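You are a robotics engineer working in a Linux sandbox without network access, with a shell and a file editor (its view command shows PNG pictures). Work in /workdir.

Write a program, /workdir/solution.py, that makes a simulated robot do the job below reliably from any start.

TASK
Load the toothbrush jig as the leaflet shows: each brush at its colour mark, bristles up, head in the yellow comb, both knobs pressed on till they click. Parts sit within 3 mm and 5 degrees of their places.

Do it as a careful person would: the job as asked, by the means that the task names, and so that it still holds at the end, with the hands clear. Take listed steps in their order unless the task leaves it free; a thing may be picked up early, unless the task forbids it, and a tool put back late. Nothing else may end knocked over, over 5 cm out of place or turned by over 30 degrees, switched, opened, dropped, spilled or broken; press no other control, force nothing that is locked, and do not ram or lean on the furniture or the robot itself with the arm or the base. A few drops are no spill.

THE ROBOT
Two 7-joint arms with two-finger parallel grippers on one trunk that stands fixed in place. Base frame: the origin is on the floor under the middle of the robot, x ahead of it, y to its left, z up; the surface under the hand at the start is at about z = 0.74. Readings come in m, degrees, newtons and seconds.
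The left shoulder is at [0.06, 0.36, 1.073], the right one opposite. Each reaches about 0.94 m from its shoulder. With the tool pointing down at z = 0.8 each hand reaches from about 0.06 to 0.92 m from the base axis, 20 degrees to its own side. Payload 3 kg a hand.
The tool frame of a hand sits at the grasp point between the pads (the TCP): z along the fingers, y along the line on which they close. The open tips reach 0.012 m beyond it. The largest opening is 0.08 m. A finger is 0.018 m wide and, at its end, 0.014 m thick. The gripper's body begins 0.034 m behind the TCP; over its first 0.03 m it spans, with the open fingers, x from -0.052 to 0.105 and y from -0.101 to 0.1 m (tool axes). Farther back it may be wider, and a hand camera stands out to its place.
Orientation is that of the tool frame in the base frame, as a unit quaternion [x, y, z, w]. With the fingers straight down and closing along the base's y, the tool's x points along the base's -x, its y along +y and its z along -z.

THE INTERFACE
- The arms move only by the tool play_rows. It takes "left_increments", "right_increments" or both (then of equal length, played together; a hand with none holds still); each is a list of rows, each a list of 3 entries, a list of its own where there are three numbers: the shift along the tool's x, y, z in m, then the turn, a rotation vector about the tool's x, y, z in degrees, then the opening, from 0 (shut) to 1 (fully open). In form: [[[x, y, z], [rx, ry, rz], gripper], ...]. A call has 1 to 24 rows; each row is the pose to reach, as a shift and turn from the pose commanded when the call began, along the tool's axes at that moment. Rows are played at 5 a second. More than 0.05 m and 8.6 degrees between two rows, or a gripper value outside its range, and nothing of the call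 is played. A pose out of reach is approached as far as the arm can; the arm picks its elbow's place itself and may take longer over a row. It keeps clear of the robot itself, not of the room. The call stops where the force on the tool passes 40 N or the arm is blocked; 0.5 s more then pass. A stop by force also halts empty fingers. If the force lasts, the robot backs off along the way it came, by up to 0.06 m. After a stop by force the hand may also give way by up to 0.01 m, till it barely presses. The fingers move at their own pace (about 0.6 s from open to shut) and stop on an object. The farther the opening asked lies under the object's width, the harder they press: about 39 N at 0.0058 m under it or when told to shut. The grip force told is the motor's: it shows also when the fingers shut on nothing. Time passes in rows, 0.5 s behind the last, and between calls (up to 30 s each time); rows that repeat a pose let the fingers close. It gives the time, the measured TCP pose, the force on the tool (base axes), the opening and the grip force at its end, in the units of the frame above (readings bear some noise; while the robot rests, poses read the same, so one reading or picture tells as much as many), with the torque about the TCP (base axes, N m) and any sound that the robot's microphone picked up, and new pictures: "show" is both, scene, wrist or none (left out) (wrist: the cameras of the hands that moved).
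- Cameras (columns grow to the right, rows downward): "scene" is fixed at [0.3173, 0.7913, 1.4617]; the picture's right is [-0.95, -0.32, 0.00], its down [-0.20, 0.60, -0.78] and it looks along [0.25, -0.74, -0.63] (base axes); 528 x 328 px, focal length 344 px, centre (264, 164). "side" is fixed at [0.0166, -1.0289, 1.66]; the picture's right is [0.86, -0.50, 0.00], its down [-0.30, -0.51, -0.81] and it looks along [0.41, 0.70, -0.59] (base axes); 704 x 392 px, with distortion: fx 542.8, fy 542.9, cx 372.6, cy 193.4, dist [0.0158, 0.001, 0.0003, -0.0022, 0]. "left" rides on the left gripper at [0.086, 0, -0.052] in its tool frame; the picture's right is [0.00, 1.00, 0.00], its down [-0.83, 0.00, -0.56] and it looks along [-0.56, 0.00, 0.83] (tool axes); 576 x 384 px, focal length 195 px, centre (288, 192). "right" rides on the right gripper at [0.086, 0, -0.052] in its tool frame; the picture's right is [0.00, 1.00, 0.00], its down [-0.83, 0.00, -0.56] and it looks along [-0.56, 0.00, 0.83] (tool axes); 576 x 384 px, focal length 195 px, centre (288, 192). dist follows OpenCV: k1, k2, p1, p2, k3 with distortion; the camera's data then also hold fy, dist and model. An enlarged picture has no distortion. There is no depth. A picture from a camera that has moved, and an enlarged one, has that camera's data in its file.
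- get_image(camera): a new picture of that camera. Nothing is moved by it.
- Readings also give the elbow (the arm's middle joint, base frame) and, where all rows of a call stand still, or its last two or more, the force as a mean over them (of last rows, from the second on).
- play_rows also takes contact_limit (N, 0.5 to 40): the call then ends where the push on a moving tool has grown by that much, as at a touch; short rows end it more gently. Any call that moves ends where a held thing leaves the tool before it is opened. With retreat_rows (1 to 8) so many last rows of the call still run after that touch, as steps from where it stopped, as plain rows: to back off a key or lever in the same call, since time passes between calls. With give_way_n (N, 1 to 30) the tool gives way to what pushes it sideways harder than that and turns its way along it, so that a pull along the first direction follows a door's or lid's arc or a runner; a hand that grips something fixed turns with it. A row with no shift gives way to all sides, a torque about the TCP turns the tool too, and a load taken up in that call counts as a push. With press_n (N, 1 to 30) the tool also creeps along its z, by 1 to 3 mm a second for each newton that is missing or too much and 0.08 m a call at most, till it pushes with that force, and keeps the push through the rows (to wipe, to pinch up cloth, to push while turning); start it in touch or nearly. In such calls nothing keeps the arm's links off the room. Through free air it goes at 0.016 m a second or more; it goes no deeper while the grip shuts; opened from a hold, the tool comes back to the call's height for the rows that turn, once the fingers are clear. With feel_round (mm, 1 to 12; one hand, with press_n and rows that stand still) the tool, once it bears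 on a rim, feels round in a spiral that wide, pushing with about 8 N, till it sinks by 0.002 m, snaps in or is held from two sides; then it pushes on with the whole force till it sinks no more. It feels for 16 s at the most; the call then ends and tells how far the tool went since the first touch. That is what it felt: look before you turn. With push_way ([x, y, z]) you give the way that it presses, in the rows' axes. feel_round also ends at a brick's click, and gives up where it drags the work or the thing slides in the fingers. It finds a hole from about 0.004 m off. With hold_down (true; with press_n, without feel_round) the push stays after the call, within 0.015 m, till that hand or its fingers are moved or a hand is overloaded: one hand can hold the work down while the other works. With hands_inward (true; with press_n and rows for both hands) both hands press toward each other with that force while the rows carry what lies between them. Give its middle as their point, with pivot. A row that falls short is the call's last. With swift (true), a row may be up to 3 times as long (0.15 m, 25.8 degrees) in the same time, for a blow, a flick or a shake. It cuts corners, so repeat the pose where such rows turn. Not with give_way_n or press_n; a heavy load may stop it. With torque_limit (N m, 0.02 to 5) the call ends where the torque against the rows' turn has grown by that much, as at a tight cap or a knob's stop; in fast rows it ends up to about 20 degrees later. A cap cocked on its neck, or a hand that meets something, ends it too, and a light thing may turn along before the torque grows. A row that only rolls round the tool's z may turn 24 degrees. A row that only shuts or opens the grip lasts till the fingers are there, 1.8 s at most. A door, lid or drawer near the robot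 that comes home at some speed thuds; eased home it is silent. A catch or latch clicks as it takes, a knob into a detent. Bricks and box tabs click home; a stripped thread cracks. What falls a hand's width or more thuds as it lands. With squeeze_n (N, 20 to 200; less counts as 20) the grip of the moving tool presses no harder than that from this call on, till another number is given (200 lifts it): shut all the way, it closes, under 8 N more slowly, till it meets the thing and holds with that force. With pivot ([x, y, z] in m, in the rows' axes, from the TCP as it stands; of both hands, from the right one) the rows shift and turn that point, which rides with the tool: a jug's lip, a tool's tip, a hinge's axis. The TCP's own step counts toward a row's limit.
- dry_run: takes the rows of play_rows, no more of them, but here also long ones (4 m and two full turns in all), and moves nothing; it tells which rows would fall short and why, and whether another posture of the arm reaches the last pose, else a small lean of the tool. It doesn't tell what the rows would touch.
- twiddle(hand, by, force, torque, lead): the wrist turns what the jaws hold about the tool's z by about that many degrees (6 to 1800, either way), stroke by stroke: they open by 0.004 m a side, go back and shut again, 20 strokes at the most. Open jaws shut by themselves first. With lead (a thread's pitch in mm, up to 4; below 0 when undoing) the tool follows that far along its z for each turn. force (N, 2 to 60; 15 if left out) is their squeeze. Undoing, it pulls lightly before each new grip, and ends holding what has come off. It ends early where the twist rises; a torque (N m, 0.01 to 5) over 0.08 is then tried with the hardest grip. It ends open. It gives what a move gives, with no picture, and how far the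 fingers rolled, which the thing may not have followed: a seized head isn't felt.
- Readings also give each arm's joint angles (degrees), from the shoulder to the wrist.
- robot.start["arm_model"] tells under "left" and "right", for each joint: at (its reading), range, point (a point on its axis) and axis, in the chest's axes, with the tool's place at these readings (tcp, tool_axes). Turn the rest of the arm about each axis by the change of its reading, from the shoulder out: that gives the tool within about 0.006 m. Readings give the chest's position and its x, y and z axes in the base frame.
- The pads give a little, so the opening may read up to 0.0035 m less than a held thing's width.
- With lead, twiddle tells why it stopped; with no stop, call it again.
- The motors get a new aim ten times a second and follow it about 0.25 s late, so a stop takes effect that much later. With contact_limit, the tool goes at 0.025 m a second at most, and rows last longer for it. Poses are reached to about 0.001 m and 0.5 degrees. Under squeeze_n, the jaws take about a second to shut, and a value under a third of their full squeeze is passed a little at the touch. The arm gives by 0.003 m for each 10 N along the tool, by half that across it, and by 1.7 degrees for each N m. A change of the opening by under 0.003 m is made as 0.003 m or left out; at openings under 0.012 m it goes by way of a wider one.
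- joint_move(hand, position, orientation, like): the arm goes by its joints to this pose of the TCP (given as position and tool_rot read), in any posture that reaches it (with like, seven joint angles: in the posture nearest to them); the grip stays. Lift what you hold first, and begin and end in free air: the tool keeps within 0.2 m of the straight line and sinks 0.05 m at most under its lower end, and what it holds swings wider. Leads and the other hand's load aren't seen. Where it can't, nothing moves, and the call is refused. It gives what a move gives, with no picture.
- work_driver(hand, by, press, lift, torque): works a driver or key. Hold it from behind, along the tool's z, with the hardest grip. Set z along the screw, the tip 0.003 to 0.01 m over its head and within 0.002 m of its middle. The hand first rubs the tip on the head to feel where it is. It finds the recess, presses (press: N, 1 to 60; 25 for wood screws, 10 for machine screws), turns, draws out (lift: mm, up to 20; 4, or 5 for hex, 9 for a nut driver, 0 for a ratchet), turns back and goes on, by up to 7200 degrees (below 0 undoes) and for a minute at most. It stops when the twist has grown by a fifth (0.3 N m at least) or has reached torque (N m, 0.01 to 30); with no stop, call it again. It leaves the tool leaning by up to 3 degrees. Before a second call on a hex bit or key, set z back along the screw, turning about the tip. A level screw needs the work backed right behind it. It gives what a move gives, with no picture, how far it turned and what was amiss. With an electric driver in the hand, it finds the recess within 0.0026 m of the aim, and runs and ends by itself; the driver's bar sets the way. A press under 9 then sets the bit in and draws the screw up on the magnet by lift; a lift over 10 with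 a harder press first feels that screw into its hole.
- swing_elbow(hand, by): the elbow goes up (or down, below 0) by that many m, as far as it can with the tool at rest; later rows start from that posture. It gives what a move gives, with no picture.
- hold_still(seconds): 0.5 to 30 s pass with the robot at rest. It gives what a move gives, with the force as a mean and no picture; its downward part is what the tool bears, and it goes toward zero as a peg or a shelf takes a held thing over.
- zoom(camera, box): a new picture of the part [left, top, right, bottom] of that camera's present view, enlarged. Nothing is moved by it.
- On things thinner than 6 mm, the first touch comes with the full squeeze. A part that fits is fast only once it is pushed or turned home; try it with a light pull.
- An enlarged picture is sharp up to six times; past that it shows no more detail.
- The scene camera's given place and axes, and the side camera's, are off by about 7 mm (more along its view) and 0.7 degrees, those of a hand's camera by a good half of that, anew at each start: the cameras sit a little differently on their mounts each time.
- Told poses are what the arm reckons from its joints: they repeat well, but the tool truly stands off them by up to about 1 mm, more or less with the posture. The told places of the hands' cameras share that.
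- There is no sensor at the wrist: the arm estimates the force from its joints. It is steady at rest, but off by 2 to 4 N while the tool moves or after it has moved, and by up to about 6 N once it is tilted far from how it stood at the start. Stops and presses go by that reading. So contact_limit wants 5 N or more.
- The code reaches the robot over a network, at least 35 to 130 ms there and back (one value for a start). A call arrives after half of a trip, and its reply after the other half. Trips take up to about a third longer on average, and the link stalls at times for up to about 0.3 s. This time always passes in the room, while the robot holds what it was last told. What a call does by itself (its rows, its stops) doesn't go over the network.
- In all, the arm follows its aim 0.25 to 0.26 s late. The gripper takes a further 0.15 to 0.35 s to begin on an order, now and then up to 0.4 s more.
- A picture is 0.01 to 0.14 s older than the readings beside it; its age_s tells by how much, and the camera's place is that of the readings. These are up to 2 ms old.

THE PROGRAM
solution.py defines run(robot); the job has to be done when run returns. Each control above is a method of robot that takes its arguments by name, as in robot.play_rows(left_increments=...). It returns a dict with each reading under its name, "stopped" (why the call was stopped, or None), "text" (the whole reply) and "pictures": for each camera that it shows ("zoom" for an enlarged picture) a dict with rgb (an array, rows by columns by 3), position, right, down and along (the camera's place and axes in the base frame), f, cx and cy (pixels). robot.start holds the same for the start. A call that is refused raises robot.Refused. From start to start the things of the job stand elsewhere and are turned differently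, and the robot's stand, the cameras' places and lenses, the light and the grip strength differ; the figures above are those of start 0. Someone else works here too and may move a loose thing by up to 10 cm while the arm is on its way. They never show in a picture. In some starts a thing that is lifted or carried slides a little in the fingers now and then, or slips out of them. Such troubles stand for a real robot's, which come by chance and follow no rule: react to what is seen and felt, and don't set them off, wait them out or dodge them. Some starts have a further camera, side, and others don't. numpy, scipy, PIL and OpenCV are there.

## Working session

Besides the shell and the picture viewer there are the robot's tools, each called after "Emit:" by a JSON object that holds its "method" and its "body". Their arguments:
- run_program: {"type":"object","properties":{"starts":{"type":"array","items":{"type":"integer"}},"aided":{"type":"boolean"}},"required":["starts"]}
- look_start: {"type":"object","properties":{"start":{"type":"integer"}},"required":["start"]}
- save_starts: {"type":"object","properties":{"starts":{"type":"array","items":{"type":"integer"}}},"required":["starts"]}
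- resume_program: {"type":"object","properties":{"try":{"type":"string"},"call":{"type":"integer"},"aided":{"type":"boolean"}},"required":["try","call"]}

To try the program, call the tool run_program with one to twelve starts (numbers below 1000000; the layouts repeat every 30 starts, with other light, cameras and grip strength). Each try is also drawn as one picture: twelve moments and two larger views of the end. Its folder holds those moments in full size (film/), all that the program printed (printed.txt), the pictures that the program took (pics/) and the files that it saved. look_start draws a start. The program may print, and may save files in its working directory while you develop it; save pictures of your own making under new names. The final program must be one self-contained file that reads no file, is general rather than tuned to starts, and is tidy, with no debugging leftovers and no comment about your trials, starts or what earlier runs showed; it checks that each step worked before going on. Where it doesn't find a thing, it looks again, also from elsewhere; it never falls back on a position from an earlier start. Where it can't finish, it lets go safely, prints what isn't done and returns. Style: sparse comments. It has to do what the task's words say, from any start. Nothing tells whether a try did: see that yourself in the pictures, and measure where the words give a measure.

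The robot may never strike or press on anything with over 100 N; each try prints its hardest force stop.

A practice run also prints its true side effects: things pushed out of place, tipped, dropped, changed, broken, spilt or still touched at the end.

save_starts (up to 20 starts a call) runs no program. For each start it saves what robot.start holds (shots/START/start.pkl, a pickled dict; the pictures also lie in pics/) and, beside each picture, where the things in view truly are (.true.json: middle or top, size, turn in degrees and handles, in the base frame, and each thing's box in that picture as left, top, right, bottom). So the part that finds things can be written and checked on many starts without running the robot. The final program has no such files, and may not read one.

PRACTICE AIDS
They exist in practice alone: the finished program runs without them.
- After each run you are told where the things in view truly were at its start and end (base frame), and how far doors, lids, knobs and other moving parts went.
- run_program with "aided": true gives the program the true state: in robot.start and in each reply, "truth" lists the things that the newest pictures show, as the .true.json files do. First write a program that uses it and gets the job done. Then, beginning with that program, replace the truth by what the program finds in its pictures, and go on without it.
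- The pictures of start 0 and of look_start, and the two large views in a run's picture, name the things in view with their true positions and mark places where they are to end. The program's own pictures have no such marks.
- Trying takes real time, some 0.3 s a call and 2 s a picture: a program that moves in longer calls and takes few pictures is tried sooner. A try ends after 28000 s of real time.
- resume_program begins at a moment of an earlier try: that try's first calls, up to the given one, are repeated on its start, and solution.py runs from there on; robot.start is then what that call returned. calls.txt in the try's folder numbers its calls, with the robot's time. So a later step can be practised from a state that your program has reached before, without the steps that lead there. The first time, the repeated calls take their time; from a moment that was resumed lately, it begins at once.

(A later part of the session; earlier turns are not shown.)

```bash
cd /workdir/dev && cat p3*.py
```

```text
# ---------------------------------------------------------------- vision

HUES = {"red": (0, 14), "orange": (27, 12), "brass": (38, 14), "yellow": (51, 11),
        "green": (135, 35), "blue": (226, 28), "pink": (328, 20)}


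class View:
    """A picture of a hand camera."""

    def __init__(self, picture, hand):
        self.hand, self.tool, self.gap = hand, hand.tool.copy(), hand.gap
        self.rgb = picture["rgb"]
        self.f, self.centre = picture["f"], np.array([picture["cx"], picture["cy"]]) - 0.5
        self.size = np.array(self.rgb.shape[1::-1])
        self.told = self.tool @ hand.camera
        self.shades, self.own = {}, [(self.tool, finger_pieces(self.gap) + PALM)]

    @property
    def frame(self):
        return self.told @ self.hand.mount

    def project(self, points, frame=None):
        """Pixels and depths."""
        frame = self.frame if frame is None else frame
        p = (points - frame[:3, 3]) @ frame[:3, :3]
        return self.centre + self.f * p[..., :2] / np.maximum(p[..., 2:], 1e-4), p[..., 2]

    def shows(self, points, obstacles=None, border=2):
        pixels, depth = self.project(points)
        seen = (depth > 0.02) & ((pixels > border) & (pixels < self.size - 1 - border)).all(-1)
        eye = self.frame[:3, 3]
        seen[seen] = ~Boxes(self.own).hide(eye, points[seen], self.hand.doubt)
        if obstacles is not None:
            seen[seen] = ~obstacles.hide(eye, points[seen], 0.5 * MM)
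        return seen

    def shade(self, name):
        """How strongly each pixel shows a colour, or how light or dark it is."""
        if name not in self.shades:
            rgb = cv2.GaussianBlur(self.rgb.astype(np.float32), (0, 0), 0.6) * self.hand.gains
            if name.startswith("not "):
                value = -self.shade(name[4:])
            elif name == "light":
                value = 1.5 * np.sqrt(rgb.min(2) / 255)
            elif name == "white":
                ridge = cv2.morphologyEx(self.shade("light"), cv2.MORPH_TOPHAT, np.ones((int(self.f / 8),) * 2))
                tint = np.max([self.shade(colour) for colour in HUES], 0)
                value = np.maximum(2 * ridge * (tint < 0.15), 1.5 * self.shade("blue"))
            elif name.startswith("lit "):
                value = self.shade(name[4:]) * rgb.max(2) / 100
            else:
                hue, width = HUES[name]
                off = np.abs(wrap(cv2.cvtColor(rgb, cv2.COLOR_RGB2HSV)[..., 0], hue) - hue)
                value = np.ptp(rgb, axis=2) / (rgb.max(2) + 15) * np.clip(2 - off / width * 1.25, 0, 1)
            self.shades[name] = value.astype(np.float32)
        return self.shades[name]

    def single_out(self, colour, known):
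        """Makes the shade "stray": the colour, wherever none of the known things accounts for it."""
        stray = level(self.shade(colour), 0.1, 0.28)
        for pixels, depth in (self.project(apply(T, piece)) for T, pieces in known for piece in pieces):
            if depth.min() > 0.01:
                hull = cv2.convexHull(np.round(pixels).astype(np.int32))
                cv2.polylines(cv2.fillConvexPoly(stray, hull, 0), [hull], True, 0, 3)
        self.shades["stray"] = stray

    def sample(self, name, pixels):
        pixels = pixels.astype(np.float32)
        return cv2.remap(self.shade(name), pixels[..., 0], pixels[..., 1], cv2.INTER_LINEAR,
                         borderMode=cv2.BORDER_REPLICATE)

    def shade_at(self, name, points):
        return self.sample(name, self.project(points)[0][None])[0]

    def silhouette(self, T, pieces):
        """Points on the outline of the pieces, in their frame, and its outward normals in the picture."""
        covered = np.zeros(self.rgb.shape[:2], np.uint8)
        points, normals = [np.zeros((0, 3))], [np.zeros((0, 2))]
        camera = inv(T) @ self.frame
        for piece in pieces:
            pixels, depth = self.project(piece, camera)
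            if depth.min() < 0.012 or (pixels.max(0) < 0).any() or (pixels.min(0) > self.size).any():
                continue
            hull = cv2.convexHull(pixels.astype(np.float32), returnPoints=False)[:, 0]
            cv2.fillConvexPoly(covered, np.round(pixels[hull] * 8).astype(np.int32), 1, shift=3)
            for a, b in zip(hull, np.roll(hull, -1)):
                step = pixels[b] - pixels[a]
                length = norm(step)
                if length > 1:
                    n = int(np.clip(length / 5, 1, 12))
                    points.append(piece[a] + np.outer((np.arange(n) + 0.5) / n, piece[b] - piece[a]))
                    normals.append(np.tile([step[1] / length, -step[0] / length], (n, 1)))
        points, normals = np.vstack(points), np.vstack(normals)
        outside = self.project(points, camera)[0] + 2 * normals
        u, v = np.clip(np.round(outside), 0, self.size - 1).astype(int).T
        free = covered[v, u] == 0
        return points[free], normals[free]

    def edges(self, T, outline, reach, obstacles=None):
        """Pairs the outline with the edges within reach of it."""
        found = []
        for shade, pieces in outline:
            points, normals = self.silhouette(T, pieces)
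            seen = self.shows(apply(T, points), obstacles, 4)
            points, normals = points[seen], normals[seen]
            if not len(points):
                continue
            pixels, depth = self.project(apply(T, points))
            span = np.maximum(reach * self.f / depth, 2.5)
            steps = np.linspace(-1, 1, 25)
            line = pixels[:, None] + normals[:, None] * (span[:, None] * steps)[..., None]
            width = normals[:, None] * np.maximum(span / 10, 1.2)[:, None, None]
            aside = normals[:, None, ::-1] * [1, -1]
            drop = sum(self.sample(shade, line - width + k * aside) - self.sample(shade, line + width + k * aside)
                       for k in (-1, 0, 1)) / 3
            best = np.clip((drop * (1 - 0.4 * steps ** 2)).argmax(1), 1, 23)
            before, peak, after = (drop[np.arange(len(best)), best + k] for k in (-1, 0, 1))
            fine = np.clip((before - after) / (2 * np.minimum(before - 2 * peak + after, -1e-6)), -1, 1)
            place = (pixels * normals).sum(1) + span * (steps[best] + fine / 12)
            found.append((points, normals, place, depth / self.f, np.clip((peak - 0.03) / 0.09, 0, 1)))
        return Edges(self, found)


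class Edges:
    def __init__(self, view, found):
        self.view = view
        empty = (np.zeros((0, 3)), np.zeros((0, 2)), np.zeros(0), np.zeros(0), np.zeros(0))
        self.points, self.normals, self.place, self.pixel, self.strength = (
            np.concatenate(column) for column in zip(empty, *found))

    def misses(self, T, frame=None):
        """How far the outline at T lies from its edges."""
        pixels = self.view.project(apply(T, self.points), frame)[0]
        return ((pixels * self.normals).sum(1) - self.place) * self.pixel

    def residuals(self, T, reach, frame=None):
        noise = np.hypot(0.25 * reach, 0.4 * self.pixel)
        miss = self.misses(T, frame) / noise
        return np.sign(miss) * np.sqrt(np.log1p(miss ** 2) * self.strength)

    def agreeing(self, T):
        return (np.abs(self.misses(T)) < 0.7 * MM + 0.6 * self.pixel) & (self.strength > 0.3)


# What a fit may change: the shifts along x, y, z (0 to 2) and the turns about them (3 to 5).
ROUND, FLAT, SHIFTS, ROLLING = (0, 1), (0, 1, 5), (0, 1, 2, 5), (0, 1, 3, 5)
UPRIGHT, FREE = (0, 1, 2, 4, 5), (0, 1, 2, 3, 4, 5)


def measurable(kind, freedom):
    """From over its middle the ends of the bar are out of sight."""
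    return freedom[1:] if kind is BAR else freedom


def fit(outline, T, views, freedom=FLAT, obstacles=None, reaches=(5, 2.5, 1.2)):
    """Moves an outline onto its edges; gives the pose and the share of the outline that agrees."""
    def moved(x):
        v = np.zeros(6)
        v[list(freedom)] = x * MM
        v[3:] *= (100 if freedom is ROLLING else 10, 10, 10)
        return T @ twist(v)

    for reach in np.array(reaches) * MM:
        found = [view.edges(T, outline, reach, obstacles) for view in views]
        if sum(e.strength.sum() for e in found) < 10:
            return T, 0.0
        T = moved(least_squares(lambda x: np.concatenate([e.residuals(moved(x), reach) for e in found] + [x * 0.4]),
                                np.zeros(len(freedom)), diff_step=1e-3, xtol=1e-3, ftol=1e-4, max_nfev=15).x)
    return T, np.concatenate([e.agreeing(T) for e in found]).mean()


def fit_level(outline, T, views, obstacles=None, reaches=(5, 2.5, 1.2), freedom=FLAT):
    """Keeps the height and the tilt, unless another height and tilt agree clearly better."""
    plain = fit(outline, T, views, freedom, obstacles, reaches)
    tilted = fit(outline, T, views, sorted({*freedom, 2, 4}), obstacles, reaches)
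    return tilted if tilted[1] > plain[1] + 0.07 else plain


def fit_held(kind, T, views):
    """The pose of a held part, which may have slid or swung between the pads of the first view's hand."""
    reaches, tool = (7, 3, 1.5, 1), views[0].tool
    best = fit_level(kind.outline, T, views, None, reaches, measurable(kind, FLAT))
    for pitch, z in itertools.product((0, 7, -7, 15, -15), (0.0, 5 * MM, -4 * MM)):
        if best[1] < 0.78 and (kind is kind.upright or len(views) > 1):
            slid = tool @ pose(z=z, pitch=pitch) @ inv(tool) @ T
            other = fit(kind.outline, slid, views, measurable(kind, UPRIGHT), None, reaches)
            best = other if other[1] > best[1] + 0.07 else best
    return best


def fit_seated(kind, T, view):
    """The pose of a part that was seated at T, how sure that is, and how far a brush has rolled besides."""
    freedom = measurable(kind, FLAT)
    S, agreement = fit_level(kind.outline, T, [view], freedom=freedom)
    sunk = apply(inv(T) @ S, block(COMB_X.values(), (0,), (0,)))[:, 2].min() < -1.5 * MM
    if sunk:
        S, agreement = fit(kind.outline, T, [view], freedom)
    if kind.sort != "brush":
        return S, agreement, 0.0
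    S, agreement = fit(kind.outline, S, [view], ROLLING, None, (3, 2, 1.2))
    pads = view.edges(S, [(kind.outline[1][0], BRUSH_PADS)], 1.2 * MM).agreeing(S)
    roll = angles(S)[2]
    return S @ rolled(-roll), min(agreement, pads.mean() if len(pads) else 0.0), roll


class TopView:
    """The views laid flat onto a level patch, to search for parts."""
    CELL = 2 * MM

    def __init__(self, views, middle, half, obstacles=None):
        self.views, self.obstacles, self.layers = views, obstacles, {}
        self.x, self.y = (np.arange(m - h, m + h, self.CELL) for m, h in zip(middle, half))

    def layer(self, z):
        """For each view, the pixels of the cells at this height and its rank in showing them."""
        if z not in self.layers:
            points = np.stack(np.meshgrid(self.x, self.y, [z], indexing="ij"), -1)[:, :, 0]
            merit = []
            for view in self.views:
                seen = view.shows(points.reshape(-1, 3), self.obstacles).reshape(points.shape[:2])
                ray = view.frame[:3, 3] - points
                merit.append(seen * view.f * ray[..., 2] ** 2 / norm(ray, axis=-1) ** 3)
            self.layers[z] = [(view.project(points)[0].astype(np.float32),
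                               np.where(own > 0, sum(m > own for m in merit), 99).astype(np.int8))
                              for view, own in zip(self.views, merit)]
        return self.layers[z]

    def shade(self, name, z, best=1):
        """The mean over the best views; not a number where none shows the cell."""
        layer = self.layer(z)
        count = sum(rank < best for _, rank in layer)
        total = sum(view.sample(name, pixels) * (rank < best) for view, (pixels, rank) in zip(self.views, layer))
        return np.where(count > 0, total / np.maximum(count, 1), np.nan).astype(np.float32)

    def search(self, terms, yaws, z, count, apart):
        """The best places for a pattern. A term is a map and the (weight, areas) that are summed over it."""
        best, best_yaw = None, np.zeros((len(self.x), len(self.y)))
        for yaw in yaws:
            score = sum(cv2.filter2D(flat, -1, self.kernel(areas, yaw), borderType=cv2.BORDER_REPLICATE)
                        for flat, areas in terms)
            best = score if best is None else np.maximum(best, score)
            best_yaw[score >= best] = yaw
        places = []
        for _ in range(count):
            i, j = np.unravel_index(best.argmax(), best.shape)
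            places.append((best[i, j], pose(self.x[i], self.y[j], z, best_yaw[i, j])))
            offset = np.stack(np.meshgrid(self.x - self.x[i], self.y - self.y[j], indexing="ij"), -1)
            local = np.abs(offset @ places[-1][1][:2, :2])
            best[(local < apart).all(-1)] = -1
        return places

    def kernel(self, areas, yaw):
        r = int(max(norm(piece[:, :2], axis=1).max() for _, pieces in areas for piece in pieces) / self.CELL) + 1
        kernel = np.zeros((2 * r + 1, 2 * r + 1), np.float32)
        for weight, pieces in areas:
            cover = np.zeros((6 * r + 3, 6 * r + 3), np.uint8)
            for piece in pieces:
                corners = apply(pose(yaw=yaw), piece)[:, 1::-1] * 3 / self.CELL + 3 * r + 1
                cv2.fillConvexPoly(cover, cv2.convexHull(np.round(corners * 8).astype(np.int32)), 255, shift=3)
            cover = cv2.resize(cover, kernel.shape, interpolation=cv2.INTER_AREA)
            kernel += cover / cover.sum() * weight
        return kernel


def level(flat, low, high, unseen=0.0):
    return np.nan_to_num(np.clip((flat - low) / (high - low), 0, 1), nan=unseen).astype(np.float32)


def spot_jig(views, z):
    """The light plate on its dark mat, with colour marks along its front."""
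    top = TopView(views, (0.65, 0), (0.33, 0.55))
    light = top.shade("light", z)
    mat = np.nanpercentile(light, 20)
    colour = np.max([top.shade(c, z) for c in ("green", "pink", "orange")], 0)
    rim = [block((-117, -108), (-176, 176), (0,))] + [block((-117, 100), (166 * s, 176 * s), (0,)) for s in (1, -1)]
    around = [block((-135, -124), (-185, 185), (0,))] + [block((-130, 100), (184 * s, 194 * s), (0,)) for s in (1, -1)]
    score, T = top.search([(level(light, mat * 1.1, mat * 1.35, 0.5), [(1.0, rim), (-1.0, around)]),
                           (level(colour, 0.1, 0.3), [(1.0, [mark(y, 2) for y in SLOTS])])],
                          np.arange(-30, 31, 2), z, 1, (0.1, 0.1))[0]
    return T if score > 0.7 else None


def read_marks(views, jig):
    """The colour of each mark, from left to right."""
    walls, colours = Boxes([(jig, WALLS)]), []
    for y in SLOTS:
        points = apply(jig, np.vstack([mark(y, 3), mark(y, 5)]))
        votes = {colour: [] for colour in ("green", "pink", "orange")}
        for view, colour in itertools.product(views, votes):
            seen = points[view.shows(points, walls)]
            if len(seen):
                votes[colour] += list(view.shade_at(colour, seen))
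        strength = {colour: np.median(values) if values else 0 for colour, values in votes.items()}
        colour = max(strength, key=strength.get)
        colours.append(colour if strength[colour] > 0.15 else "white")
    return colours


def jig_outline(marks):
    return [("not light", SOCKETS)] + [(colour, [mark(y) for c, y in zip(marks, SLOTS) if c == colour])
                                       for colour in sorted(set(marks) - {"white"})]


def calibrate(hand, views, jig, outline):
    """Finds how the camera truly sits on the hand, and the jig's pose, from views of the jig."""
    def moved(x):
        return hand.mount @ twist(x[:6] * MM * [1, 1, 1, 5, 5, 5]), jig @ twist(np.r_[x[6:9], 0, 0, x[9] * 5] * MM)

    def residuals(x):
        mount, T = moved(x)
        return np.concatenate([e.residuals(T, reach, e.view.told @ mount) for e in found] + [x * 0.1])

    found = []
    for view in views:
        rough, _ = fit(outline + [("light", PLATE_RIM)], jig, [view], FLAT, None, (14, 8, 4))
        rough, agreement = fit(outline, rough, [view], FREE, Boxes([(rough, WALLS + POSTS)]), (3, 1.5))
        if agreement > 0.6:
            found.append(view.edges(rough, outline, 1.5 * MM, Boxes([(rough, WALLS + POSTS)])))
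    if len(found) < len(views) / 2:
        return jig, 0.0
    for reach in np.array((40, 10, 3, 1.5, 1.0)) * MM:
        hand.mount, jig = moved(least_squares(residuals, np.zeros(10), diff_step=1e-3, max_nfev=20).x)
        if reach < 5 * MM:
            found = [view.edges(jig, outline, reach, Boxes([(jig, WALLS + POSTS)])) for view in views]
    return jig, np.concatenate([e.agreeing(jig) for e in found]).mean()


def flat_block(x, y):
    return block(x, y, (0,))


def pattern(top, kind, table):
    """The terms that score about 1 where a part of this kind lies."""
    z = table + 8 * MM
    if kind.sort == "brush":
        body = [flat_block((-85, -22), (-4, 4)), flat_block((30, 62), (-2, 2))]
        around = [flat_block((-90, 90), (11 * s, 15 * s)) for s in (1, -1)]
        beyond = [flat_block((99 * s, 110 * s), (-5, 5)) for s in (1, -1)]
        neck = [flat_block((38, 58), (6 * s, 9 * s)) for s in (1, -1)]
        pads = [flat_block((-14, -3), (-2, 2)), flat_block((9, 23), (-3, 3))]
        head = [flat_block((68, 88), (-4, 4))]
        if kind.colour != "white":
            flat = level(top.shade(kind.colour, z), 0.12, 0.35)
            return [(flat, [(0.8, body), (0.25, head), (-0.8, around), (-0.2, beyond), (-0.2, neck), (-0.4, pads)])]
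        light = np.nan_to_num(top.shade("light", z))
        ridge = level(cv2.morphologyEx(light, cv2.MORPH_TOPHAT, np.ones((13, 13))), 0.03, 0.12)
        blue = level(top.shade("blue", z), 0.08, 0.25)
        tinted = level(np.max([top.shade(c, z) for c in HUES], 0), 0.15, 0.3)
        return [(ridge, [(0.5, body), (-0.4, around), (-0.1, beyond)]), (tinted, [(-0.7, body)]),
                (blue, [(0.4, pads), (0.1, head), (0.1, [flat_block((-94, -89), (-3, 3))]), (-0.4, around)])]
    if kind is KNOB:
        flat = level(top.shade("brass", z, 3), 0.08, 0.25)
        return [(flat, [(1.0, [disc(0, 0, 0, 7.5)]), (-2.0, AROUND_KNOB)])]
    low, high = (top.shade(kind.colour, h) for h in (z - 5 * MM, z if kind is BAR else z + 7 * MM))
    flat = level(np.fmin(low, high), 0.12, 0.3, 0.5)
    end, side = kind.half / MM, kind.width / MM / 2
    return [(flat, [(1.0, [flat_block((-end, end), (2 - side, side - 2))]),
                    (-0.5, [flat_block((-end, end), ((side + 6) * s, (side + 12) * s)) for s in (1, -1)])])]


def settle(kind, T, views, obstacles):
    """The pose of a part that lies near T, and how well its outline agrees."""
    starts = [T]
    if kind.sort == "comb":
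        starts += [T @ pose(x * MM) for x in (-10, 10, -20, 20)]
    fits = [fit(kind.outline, S, views, ROUND if kind is KNOB else FLAT, obstacles, (8, 4, 2, 1.2)) for S in starts]
    return max(fits, key=lambda result: result[1])


def detect(top, kind, count, table, others):
    """The poses of up to so many parts of a kind, apart from the others."""
    yaws = [0] if kind is KNOB else np.arange(0, 360, 4) if kind.sort == "brush" else np.arange(0, 180, 1.5)
    apart = (kind.half * 1.2 + 5 * MM, kind.width)
    found, core = [], Boxes([(pose(), [block((-1, 1), (-1, 1), (4, 6))])])
    for score, T in top.search(pattern(top, kind, table), yaws, table, count + (6 if kind is KNOB else 1), apart):
        taken = Boxes(others + [(S, kind.solid) for S in found])
        if score > 0.6 and len(found) < count and taken.clearance(core, T) > (8 if kind is KNOB else 2) * MM:
            shown = [view for view in top.views if view.shows(apply(T, kind.corners)).any()]
            shown.sort(key=lambda view: norm(view.frame[:3, 3] - T[:3, 3]))
            T, agreement = settle(kind, T, shown[:2], top.obstacles)
            note(kind.name, round(score, 2), round(agreement, 2), show(T))
            if score + agreement > 1.15 and taken.clearance(core, T) > 0:
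                found.append(T)
    return found


def strip(kind):
    """Weighted areas round the middle line of a part, whichever way it lies."""
    if kind is KNOB:
        return [(1.0, [disc(0, 0, 0, 6)]), (-1.0, AROUND_KNOB)]
    end, side = kind.half / MM - 3, max(kind.back, kind.width) / MM / 2 + 7
    lengths = spans(-end, end, 12)
    return [(1.0, [flat_block(x, (-1.5, 1.5)) for x in lengths]),
            (-0.8, [flat_block(x, (side * s, (side + 5) * s)) for x in lengths for s in (1, -1)]),
            (-0.2, [flat_block(((end + 7) * s, (end + 15) * s), (-2, 2)) for s in (1, -1)])]


def rummage(kind, views, middle, half, table):
    """The likely places of a stray part."""
    top, places = TopView(views, middle, half), []
    for z in table + np.array((8, 35)) * MM:
        stray = np.nan_to_num(top.shade("stray", z))
        terms = [(stray, strip(kind))]
        if kind.colour == "white":
            ends = [flat_block((62 * s, 96 * s), (-10, 10)) for s in (1, -1)]
            terms = [(cv2.morphologyEx(stray, cv2.MORPH_OPEN, np.ones((3, 3))), strip(kind)),
                     (stray * level(top.shade("blue", z), 0.15, 0.3), [(3.0, ends)])]
        places += top.search(terms, [0] if kind is KNOB else np.arange(0, 180, 2), z, 8, (kind.half + 0.02, 0.03))
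    places.sort(key=lambda place: place[1][2, 3] * 2 - place[0])
    note("rummage", [(round(float(score), 2), show(T)[:4]) for score, T in places])
    return [T for score, T in places if score > 0.3]


def trace(kind, T, views):
    """The middle line of a stray part near T, at whatever height and slope."""
    areas = [(weight, np.vstack(pieces)) for weight, pieces in strip(kind)]
    points = np.vstack([corners for _, corners in areas])
    weights = np.concatenate([np.full(len(corners), weight / len(corners)) for weight, corners in areas])
    rng, mean = np.random.default_rng(0), np.zeros(6)
    spread = np.array((20, 15, 20, 0, 0, 0) if kind is KNOB else (20, 15, 20, 0, 150, 100)) * MM
    for _ in range(7):
        trials = mean + spread * rng.normal(size=(2000, 6))
        turns = Rotation.from_rotvec(trials[:, 3:]).as_matrix()
        placed = apply(T, points @ turns.transpose(0, 2, 1) + trials[:, None, :3])
        scores = sum(view.sample("stray", view.project(placed)[0]) @ weights for view in views)
        best = trials[np.argsort(-scores)[:40]]
        mean, spread = best.mean(0), 1.3 * best.std(0)
    return T @ twist(mean)


def tufted(stance, T, views):
    """How much of the bristles' colour shows where a brush at T would have them."""
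    points = apply(T @ stance.stance, disc(80, 0, 13, 9, 2))
    colour = "blue" if stance.colour == "white" else stance.colour
    return np.mean([level(view.shade_at(colour, points), 0.1, 0.25) for view in views])


def recognise(kind, line, views, table, obstacles):
    """The way in which a part lies along a line, its pose, and how sure that is."""
    results, reaches = [], (8, 4, 2, 1.2)
    ways = [(KNOB, 0)] + [(LYING_KNOB, yaw) for yaw in (0, 45, 90, 135)]
    for stance, yaw in ways if kind is KNOB else itertools.product(kind.stances, (0, 180)):
        outline = stance.outline[:1] if kind.sort == "comb" else stance.outline
        T = line @ pose(yaw=yaw) @ pose(z=-stance.back / 2)
        results.append((stance, *fit(outline, pose(*T[:2, 3], table, angles(T)[0]), views, FLAT, obstacles, reaches)))
        T, agreement = fit(outline, T, views, SHIFTS if kind is KNOB else FREE, obstacles, reaches)
        if apply(T, stance.corners)[:, 2].min() > table - 8 * MM:
            results.append((stance, T, agreement - 0.07))
    if kind.sort == "brush":
        results = [(stance, T, agreement + 0.25 * (tufted(stance, T, views) - 0.4)) for stance, T, agreement in results]
    results.sort(key=lambda result: -result[2])
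    note("recognise", [(kind.stances.index(k), round(float(a), 2), np.round(show(T)[2:]).tolist()) for k, T, a in results[:5]])
    stance, T, agreement = results[0]
    yaw, pitch, roll = angles(T)
    leaning = stance.turned(pose(roll=roll))
    T = T @ stance.stance @ inv(leaning.stance)
    if abs(roll) > 15:
        return leaning, T, agreement
    if abs(pitch) < 0.7 and T[2, 3] < table + 4.5 * MM:
        T = pose(*T[:2, 3], table, yaw)
    return stance, T, agreement


def hollow(T, view):
    """Whether the end of a knob that lies in the xy plane of T shows the bore."""
    bore, rim = (np.median(view.shade_at("lit brass", apply(T, disc(0, 0, 0, r)))) for r in (1.5, 6))
    note("hollow", bore, rim)
    return bore < 0.6 * rim


def spot_leaflet(views, jig):
    """The middle of the foot of the leaflet, which stands behind the jig."""
    table = jig[2, 3] - PLATE
    top = TopView(views, apply(jig, (0.27, 0, 0))[:2], (0.12, 0.5))
    light = top.shade("light", table, 3)
    usual = np.nanpercentile(light, 40, axis=1, keepdims=True)
    areas = [(1.0, [flat_block((2, 30), (-208, 208))]), (-1.0, [flat_block((-12, -2), (-208, 208))]),
             (-0.5, [flat_block((2, 15), (216 * s, 250 * s)) for s in (1, -1)])]
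    score, T = top.search([(level(light - usual, 0.06, 0.16), areas)], angles(jig)[0] + np.arange(-10, 11), table, 1,
                          (0.1, 0.1))[0]
    T, _ = fit([("light", LEAFLET_FACE)], T, views, FLAT, Boxes([(jig, WALLS + POSTS)]), (15, 8, 4, 2))
    note("leaflet", score, show(T))
    return T if score > 0.3 else None
```

```bash
cd /workdir/dev && cat p4*.py p5*.py
```

```text
# ---------------------------------------------------------------- hands

DOWN = np.diag([-1.0, 1.0, -1.0, 1.0])
OPEN = 0.08
WRIST, WRIST_ASIDE, FOLDED, STRETCHED = 0.207, 0.088, 0.235, 0.712


def tool_pose(x, y, z, yaw=0.0, pitch=0.0, roll=0.0):
    """At yaw 0 the fingers point down and close along y, with the camera on the robot's side."""
    return pose(x, y, z, yaw, pitch, roll) @ DOWN


def camera_pose(picture):
    u, _, vt = np.linalg.svd(np.column_stack([picture[k] for k in ("right", "down", "along")]))
    T = pose(*picture["position"])
    T[:3, :3] = u @ vt
    return T


class Hand:
    """An arm with its gripper and camera. While it holds a part, hold is the tool's pose in the part's frame."""

    def __init__(self, robot, name):
        self.robot, self.name, self.side = robot, name, 1 if name == "left" else -1
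        chest, axes = np.array(robot.start["chest position"]), np.array(robot.start["chest axes"])
        self.shoulder = chest + robot.start["arm_model"][name]["point"][0] @ axes
        self.mount, self.doubt = np.eye(4), 7 * MM
        self.other, self.jig, self.part, self.hold, self.clicks = None, None, None, None, 0
        self.read(robot.start)
        self.opening = self.gap
        first = robot.start["pictures"][name]
        self.camera = inv(self.tool) @ camera_pose(first)
        self.f, self.centre = first["f"], np.array([first["cx"], first["cy"]])
        self.size = np.array(first["rgb"].shape[1::-1])
        rgb = first["rgb"][:250].reshape(-1, 3) + 1.0
        self.gains = np.median(rgb.mean(1, keepdims=True) / rgb, 0).astype(np.float32)

    def read(self, reply):
        self.tool = pose(*reply[self.name + "_position"])
        self.tool[:3, :3] = Rotation.from_quat(reply[self.name + "_tool_rot"]).as_matrix()
        self.gap, self.joints = reply[self.name + "_finger_gap"], reply[self.name + "_joint angles"]
        heard = reply["text"].partition("heard")[2]
        self.clicks += "snap" in heard or "click" in heard

    def split(self, T):
        """A pose as position, yaw and lean; the yaw is the one that the wrist can turn to."""
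        axis = np.cross([0, 0, -1], T[:3, 2])
        lean = axis / max(norm(axis), 1e-9) * np.arccos(np.clip(-T[2, 2], -1, 1))
        yaw = angles(twist(np.r_[0, 0, 0, -lean]) @ T @ DOWN)[0]
        return np.r_[T[:3, 3], wrap(yaw, self.bearing(T) - 45 * self.side), np.degrees(lean)]

    @staticmethod
    def join(v):
        return twist(np.r_[v[:3], np.radians(v[4:])]) @ tool_pose(0, 0, 0, v[3])

    def bearing(self, T):
        x, y, _ = apply(T, (0, 0, -WRIST)) - self.shoulder
        return np.degrees(np.arctan2(y, x))

    def span(self, T):
        """The distance from the shoulder to the wrist."""
        v = apply(T, (0, 0, -WRIST)) - self.shoulder
        along = v @ T[:3, 2]
        return np.hypot(along, norm(v - along * T[:3, 2]) - WRIST_ASIDE)

    def spare_reach(self, T):
        span = self.span(T)
        return min(STRETCHED - span, span - FOLDED)

    def spare_turn(self, T):
        return 164 - abs(self.split(T)[3] - self.bearing(T) + 45 * self.side)

    def reaches(self, T):
        return self.spare_reach(T) > 0 and self.spare_turn(T) > 14

    def is_at(self, T, slack=1.0):
        off = inv(T) @ self.tool
        turn = np.degrees(Rotation.from_matrix(off[:3, :3]).magnitude())
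        return norm(off[:3, 3]) < 1.5 * MM * slack and turn < 1.3 * slack

    def within_reach(self, T):
        """The pose, shifted along the arm as far as needed."""
        T = T.copy()
        while self.spare_reach(T) < 0.008:
            T[:2, 3] += (self.shoulder - T[:3, 3])[:2] * np.copysign(0.01, self.span(T) - 0.5)
        return T

    def play(self, steps, gap=None, **options):
        """Plays poses given relative to the present one; gives why it was stopped, if it was."""
        self.opening = self.opening if gap is None else gap
        rows = [[step[:3, 3].tolist(), Rotation.from_matrix(step[:3, :3]).as_rotvec(degrees=True).tolist(),
                 float(np.clip(self.opening / OPEN, 0, 1))] for step in steps]
        reply = self.robot.play_rows(**{self.name + "_increments": rows}, **options)
        self.read(reply)
        return reply["stopped"]

    def path(self, targets, stride):
        points, poses = [self.split(T) for T in (self.tool, *targets)], []
            turn = abs(b[3] - a[3]) + norm(b[4:] - a[4:])
            n = int(max(norm(b[:3] - a[:3]) / stride, turn / 7.5)) + 1
            poses += [self.join(a + (b - a) * k / n) for k in range(1, n + 1)]
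        return poses

    def glide(self, targets, stride, **options):
        poses = self.path(targets, stride)
        for chunk in np.array_split(np.array(poses + poses[-1:]), len(poses) // 22 + 1):
            if self.play([inv(self.tool) @ T for T in chunk], **options):
                return False
        return True

    def move(self, *targets, gap=None, stride=0.04):
        """Goes through the poses in free air; tells whether it arrived."""
        self.opening = self.opening if gap is None else gap
        return self.glide(targets, stride) and (
            self.is_at(targets[-1]) or self.glide(targets[-1:], stride) and self.is_at(targets[-1], 3))

    def touch(self, target, force=5):
        """Goes slowly to the pose; tells whether it met something."""
        return not self.glide([target], 0.04, contact_limit=force)

    def press(self, force, shifts=((0, 0, 0),) * 6, **options):
        """Pushes down with a force while it goes through shifts in the base frame."""
        axes = self.tool[:3, :3].T
        self.play([pose(*axes @ shift) for shift in shifts], press_n=force, push_way=(-axes[:, 2]).tolist(), **options)

    def ease(self):
        """Takes the push off the tool where it stands, so that it does not sink when the fingers open."""
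        here = self.tool
        self.play([inv(here) @ raised(here, 2.5 * MM)])
        self.move(here)

    def grip(self, gap):
        self.play([pose()], gap)

    def check_grip(self):
        if self.part and self.gap < 4 * MM:
            part, self.part = self.part, None
            part.T = self.tool @ inv(self.hold)
            raise Trouble(f"the {part.kind.name} slipped out of the fingers")

    def height(self, T):
        """How far the held part is above a pose."""
        self.check_grip()
        note("off", show(inv(T) @ self.tool @ inv(self.hold)))
        return (inv(T) @ self.tool @ inv(self.hold))[2, 3]

    def unwind(self):
        """Brings an elbow that has drifted sideways back over the arm."""
        q, bearing = self.joints, self.bearing(self.tool)
        high = self.tool[2, 3] > self.shoulder[2] - 0.17
        if 30 < abs(q[2]) < (180 if high else 65) and self.tool[2, 2] < -0.9:
            like = [-self.side * bearing, q[1] * np.cos(np.radians(q[2])), 0, q[3], 0, 45,
                    self.side * (self.split(self.tool)[3] - bearing)]
            note("unwind", self.name, q)
            with contextlib.suppress(self.robot.Refused):
                self.read(self.robot.joint_move(hand=self.name, position=self.tool[:3, 3].tolist(), like=like,
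                                                orientation=Rotation.from_matrix(self.tool[:3, :3]).as_quat().tolist()))

    def look(self, points=None):
        """A picture, enlarged round the points if there are any."""
        if points is not None:
            frame = self.tool @ self.camera @ self.mount
            p = apply(inv(frame), points)
            pixels = np.clip(self.centre + self.f * p[:, :2] / np.maximum(p[:, 2:], 0.01), 0, self.size)
            half = self.size / 2 * np.clip(((np.ptp(pixels, axis=0) + 12) / self.size).max(), 1 / 6, 1)
            middle = np.clip((pixels.min(0) + pixels.max(0)) / 2, half, self.size - half)
            if half[0] < 0.42 * self.size[0]:
                box = np.round(np.r_[middle - half, middle + half]).astype(int).tolist()
                return self.view(self.robot.zoom(camera=self.name, box=box)["pictures"]["zoom"])
        return self.view(self.robot.get_image(camera=self.name)["pictures"][self.name])

    def view(self, picture):
        # A picture's axes are told more finely than the tool's.
        self.tool = self.tool.copy()
        self.tool[:3, :3] = camera_pose(picture)[:3, :3] @ self.camera[:3, :3].T
        return View(picture, self)


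# ---------------------------------------------------------------- planning

@functools.lru_cache(None)
def fingers(gap):
    return Boxes([(pose(), finger_pieces(gap))])


class Part:
    """A part at the pose T. Once seated, it keeps its seat on the jig and how it was put there."""

    def __init__(self, kind, T, examined=False):
        self.kind, self.T, self.examined = kind, T, examined
        self.seat, self.placer, self.hold = None, None, None

    @property
    def line(self):
        """The pose of its middle line."""
        return self.T @ pose(z=self.kind.back / 2)


class Grasp:
    """The tool's pose on a part. Roll and skew gain reach; the part squares up to the pads as they shut."""

    def __init__(self, kind, along, yaw, pitch, roll, lift, slack, skew=0):
        turn = pose(roll=roll) @ pose(pitch=pitch) @ tool_pose(0, 0, 0, yaw)
        self.gap = round(kind.width + (2 * slack + 0.25 * abs(roll) + 0.57 * abs(skew)) * MM, 4)
        low = apply(turn, finger_pieces(self.gap)[0]).min(0)[2], apply(turn, finger_pieces(self.gap)[3]).min(0)[2]
        x, y, _ = apply(turn, (0, 0, 7 * MM))
        self.approach = pose(along * MM, yaw=skew) @ pose(-x, -y, lift * MM - min(low)) @ turn
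        self.bite = kind.flank - max(apply(self.approach, block((-9, 9), (s * self.gap / MM / 2,), (12,)))[:, 2].min()
                                     for s in (1, -1))
        self.hold = pose(along * MM - x, 0, self.approach[2, 3]) @ pose(roll=-roll) @ turn
        self.along, self.yaw, self.pitch, self.roll, self.skew = along, yaw, pitch, roll, skew
        self.off = abs(along + 8 if kind.sort == "brush" else along)
        self.cost = (self.off / 40 + abs(pitch) / 20 + abs(roll) / 6 + abs(skew) / 8
                     + (lift - 1.5) / 10 + (6 - slack) / 6)


def neck_grasp(kind, along, yaw, pitch=0):
    """Where a brush is slim, the open fingers fit between its neighbours in the jig."""
    grasp = Grasp(kind, along, yaw, pitch, 0, 1.6, 0.75)
    grasp.cost = 2.4 - along / 40
    return grasp


@functools.lru_cache(None)
def grasps(kind):
    """All grasps on a kind, plain ones first. The choices are for along, yaw, pitch, roll and lift."""
    pitches, rolls = (0, 8, -8, 16, -16, 24, -24, 32, -32), (0, 5, -5, 9, -9)
    if kind is KNOB:
        choices = ((0,), range(0, 360, 15), (0, 12, -12, 24, -24), (0,), (2.5, 11.5))
    elif kind.sort == "knob":
        choices = ((0,), range(0, 360, 180 if kind is LYING_KNOB else 30), range(-42, 43, 6), (0,), (1.5,))
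    elif kind is BAR:
        choices = ((0, 12, -12, 25, -25), (0, 180), pitches, rolls[:3], (1.6,))
    elif kind.sort == "comb":
        places = [29 * tooth for tooth in range(-5, 6)] + ([132, -132] if kind is kind.upright else [])
        choices = (places, (0, 180), pitches[:5], rolls + (14, -14, 20, -20), (2.5, 11.5))
    elif kind.sort == "bar":
        choices = ((0, 25, -25, 50, -50, 75, -75), (0, 180), pitches, rolls, (1.6, 6))
    else:
        choices = ((-75, -60, -45, -30, -22, -15, -8, 0, 8, 16, 26, 40, 52), (0, 180), pitches, rolls, (1.6,))
    found = [Grasp(kind, *choice) for choice in itertools.product(*choices, (6, 3))]
    if kind.sort == "brush":
        found += [neck_grasp(kind, along, yaw) for along in NECK for yaw in (0, 180) if kind is kind.upright]
        found += [Grasp(kind, along, yaw, pitch, 0, 1.6, 6, skew) for along, yaw, pitch, skew in itertools.product(
            (-60, -35, -8, 16), (0, 180), (24, -24, 32, -32, 38, -38), (20, -20, 32, -32, 45, -45, 56, -56))]
    return sorted((grasp for grasp in found if grasp.bite > 2.5 * MM), key=lambda grasp: grasp.cost)


class Room:
    """What stands in the way of a hand."""

    def __init__(self, table, placed):
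        self.table, self.boxes = table, Boxes(placed)
        self.top = Boxes([(pose(0.7, 0, table), [block((-600, 600), (-1200, 1200), (-50, 0))])])

    def spare(self, tool, gap, load=None):
        """How much clearance is left beyond what is needed; a load is boxes and their pose in the hand."""
        spare = min(self.boxes.clearance(HAND_BODY, tool) - 3 * MM, self.top.clearance(HAND_BODY, tool) - 6 * MM,
                    self.boxes.clearance(fingers(gap), tool) - 1 * MM)
        return spare if load is None else min(spare, self.boxes.clearance(load[0], tool @ load[1]))

    def approach(self, hand, tool, gap):
        """The clearance on the way down to a pose; below zero where the hand cannot get there."""
        if not hand.reaches(tool):
            return -1.0
        spare = self.spare(tool, gap)
        return spare if spare < 0 else min(spare, *(self.spare(raised(tool, h * MM), gap) for h in (12, 30, 55)))


def tightness(spare):
    return max(0.0, 1 - spare / (4 * MM))


def effort(hand, *tools):
    """Prefers short turns of the wrist and an arm that is not stretched."""
    yaws = [hand.split(T)[3] for T in (hand.tool, *tools)]
    return (np.abs(np.diff(yaws)).sum() / 900
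            + sum(max(0.0, 0.3 - 6 * hand.spare_reach(T)) + max(0.0, 0.4 - hand.spare_turn(T) / 100) for T in tools))


def options(hands, room, kind, T, limit=np.inf):
    """Yields the hands and grasps that can take a part at T, with their costs, plain grasps first."""
    for grasp, hand in itertools.product(grasps(kind), hands):
        if grasp.cost > limit:
            return
        spare = room.approach(hand, T @ grasp.approach, grasp.gap)
        squared = T @ grasp.approach @ inv(grasp.hold)
        if spare >= 0 and (not grasp.skew or room.boxes.clearance(kind.boxes, squared) > 0):
            yield grasp.cost + tightness(spare), hand, grasp


def fit_for_seat(kind, grasp):
    """Whether a part held like this can be put into the jig, with the camera near enough to its middle."""
    if kind.sort == "brush" and grasp.yaw == 180 and grasp.along > 8:
        return False
    off, pitch = (25, 16) if kind is BAR else (29, 8) if kind.sort == "comb" else (40, 32)
    return grasp.off <= off and abs(grasp.pitch) <= pitch and abs(grasp.roll) <= 5 and not grasp.skew


def plan_direct(hands, room, seat_room, part, seat):
    """The cheapest (cost, hand, grasp, target) that takes the part to its seat in one go, or None."""
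    kind, best = part.kind, None
    for cost, hand, grasp in options(hands, room, kind, part.T, 4):
        if best and grasp.cost > best[0]:
            break
        if not fit_for_seat(kind, grasp):
            continue
        for target in (seat @ pose(yaw=turn) for turn in kind.turns):
            spare = seat_room.approach(hand, target @ grasp.hold, kind.width + 3 * MM)
            total = cost + tightness(spare) / 2 + effort(hand, part.T @ grasp.approach, target @ grasp.hold)
            if spare >= 0 and (best is None or total < best[0]):
                best = total, hand, grasp, target
    return best


def plan_stop(hands, room, seat_room, part, seat, hand, hold):
    """A free place on the table for a held part, from where it can be taken to its seat, or None."""
    kind = part.kind
    gives = [(other, grasp) for grasp, other, turn in itertools.product(grasps(kind)[:24], hands, kind.turns)
             if fit_for_seat(kind, grasp) and not grasp.roll
             and seat_room.approach(other, seat @ pose(yaw=turn) @ grasp.hold, kind.width + 3 * MM) >= 0]
    stops = [pose(x, seat[1, 3] + y, room.table, yaw) for x in np.arange(0.38, 0.8, 0.04)
             for y in np.arange(-0.44, 0.45, 0.04) for yaw in range(0, 360, 30)]
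    stops.sort(key=lambda T: norm((T - part.T)[:3, 3]) + 1.2 * norm((T - seat)[:3, 3]) + norm((T - part.T)[:3, 0]) / 20)
    for stop in stops:
        if (hand.spare_reach(stop @ hold) > 0.02 and room.boxes.clearance(part.kind.boxes, stop, 0.04) > 0.03
                and room.approach(hand, stop @ hold, kind.width + 12 * MM) > 3 * MM
                and any(h.spare_reach(stop @ g.hold) > 0.02 and room.approach(h, stop @ g.hold, g.gap) > 3 * MM
                        for h, g in gives[:8])
                and (not kind.righted or plan_righting(hands, room, seat_room, Part(kind, stop), seat))):
            return stop
    return None


def plan_relay(hands, room, seat_room, part, seat):
    """The (hand, grasp, stop) that takes the part to a better place on the table, or None."""
    takes = sorted(itertools.islice(options(hands, room, part.kind, part.T), 30), key=lambda option: option[0])
    for _, hand, grasp in takes[:10]:
        stop = plan_stop(hands, room, seat_room, part, seat, hand, grasp.hold)
        if stop is not None:
            return hand, grasp, stop
    return None


def plan_handover(hands, room, part):
    """The (giver, grasp, its pose in the air, taker, grasp) that roll a long part by a quarter turn, or None."""
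    righted = part.kind.righted
    quarter = part.kind.stance @ inv(righted.stance)
    seconds = [g for g in grasps(righted) if not g.roll and not g.skew and g.gap > righted.width + 10 * MM]
    best = None
    for cost, giver, first in itertools.islice(options(hands, room, part.kind, part.T), 200):
        taker = giver.other
        for yaw in (0, 180):
            give = pose(0.6, 0, room.table + 0.16, yaw, 0, -angles(quarter)[2] / 2) @ first.hold
            if first.skew or give[1, 2] * giver.side > 0 or not giver.reaches(give):
                continue
            for second in seconds:
                if best and cost + second.cost > best[0]:
                    break
                between = inv(first.hold) @ quarter @ second.hold
                if taker.reaches(give @ between) and all(
                        WHOLE_HAND.clearance(WHOLE_HAND, pose(z=a) @ between @ pose(z=-b), 0.04) > 0.025
                        for a, b in ((0, 0), (0, 0.04), (0.04, 0))):
                    best = cost + second.cost, giver, first, give, taker, second
    return best and best[1:]


def plan_tilt(hands, room, seat_room, part, seat):
    """The (hand, grasp, new hold, stop) that tip a knob towards upright, far enough to settle so, or None."""
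    middle, axis = pose(z=KNOB.top / 2), part.kind.stance[:3, 2]
    takes = list(options(hands, room, part.kind, part.T))
    for size, (_, hand, grasp), way in itertools.product((72, 66, 60), takes, (1, -1)):
        turn = twist(np.r_[0, 0, 0, grasp.hold[:3, 1] * np.radians(size * way)])
        hold = middle @ turn @ inv(middle) @ grasp.hold
        rights = turn[2, :3] @ axis - axis[2] > 0.4
        if rights and room.top.clearance(HAND_BODY, pose(0.6, 0, room.table) @ hold) > 7 * MM:
            stop = plan_stop(hands, room, seat_room, Part(KNOB, part.T), seat, hand, hold)
            if stop is not None:
                return hand, grasp, hold, stop
    return None


def plan_righting(hands, room, seat_room, part, seat):
    if part.kind.sort == "knob":
        return plan_tilt(hands, room, seat_room, part, seat)
    return plan_handover(hands, room, part)


def plan_neck(hand, room, kind, T, yaw, turn=0.0):
    """The (grasp, first pose, last pose) that take a brush in the jig by its neck and roll it back."""
    for lean, along, pitch in itertools.product((0, 3, -3, 6, -6) if turn else (0,), NECK, (0, -12, 12, -24, 24)):
        grasp = neck_grasp(kind, along, yaw, pitch)
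        tools = [T @ rolled(np.clip(lean + turn * s, -9, 9)) @ grasp.hold for s in (0.5, -0.5)]
        if all(room.approach(hand, tool, grasp.gap) >= 0 for tool in tools):
            return grasp, *tools
    raise Trouble(f"the {kind.name} cannot be reached in its seat")


def fingertips(hand, room, part):
    """Yields the poses in which the shut fingertips can be laid on a part, with their costs."""
    kind, tips = part.kind, np.vstack(finger_pieces(0.0))
    for along in {"brush": (-75, -50, -25, 0, 20), "knob": (0,)}.get(kind.sort, (0, 45, -45, 90, -90, 130, -130)):
        point = apply(part.T, (along * MM, 0, kind.back))
        bearing = np.degrees(np.arctan2(*(point - hand.shoulder)[1::-1]))
        leans = [(bearing, pitch) for pitch in (0, 12, 24, 32, 38)] + [(angles(part.T)[0] + yaw, 0) for yaw in (0, 90)]
        for (yaw, pitch), flip in itertools.product(leans, (180, 0)):
            turn = pose(yaw=yaw, pitch=-pitch) @ tool_pose(0, 0, 0, flip)
            low = apply(turn, tips)
            tool = pose(*point - low[low[:, 2] < low[:, 2].min() + 1e-4].mean(0)) @ turn
            if hand.spare_reach(tool) > 3 * MM and room.approach(hand, tool, 0.0) >= 0:
                yield (abs(along) + pitch) / 4000, tool


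def plan_drag(hands, room, part):
    """The (hand, tool pose, shift) that draws a part nearer by the fingertips laid on it, or None."""
    kind, shifts, choices = part.kind, [], []
    least = min(0.024, room.boxes.clearance(kind.boxes, part.T, 0.03) - MM)
    for way in (pose(yaw=angles(part.T)[0] + heading)[:3, 0] for heading in range(0, 360, 15)):
        if kind is kind.upright and kind.sort in ("brush", "comb") and abs(way @ part.T[:3, 0]) < 0.95:
            continue  # it would tip over
        for length in np.arange(0.015, 0.11, 0.015):
            free = room.boxes.clearance(kind.boxes, pose(*way * length) @ part.T, 0.03)
            if free < least:
                break
            shifts.append((way * length, free))
    for hand in hands:
        for (cost, tool), (shift, free) in itertools.product(fingertips(hand, room, part), shifts):
            choices.append((cost + norm((part.T[:3, 3] + shift - hand.shoulder)[:2]) - free / 2, hand, tool, shift))
    for _, hand, tool, shift in sorted(choices, key=lambda choice: choice[0]):
        sunk = raised(tool, -np.clip(part.T[2, 3] - room.table - MM, 0, 3 * MM))
        if all(room.approach(hand, pose(*shift * share) @ sunk, 0.0) >= 0 for share in (1, 0.75, 0.5, 0.25)):
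            return hand, tool, shift
    return None
```

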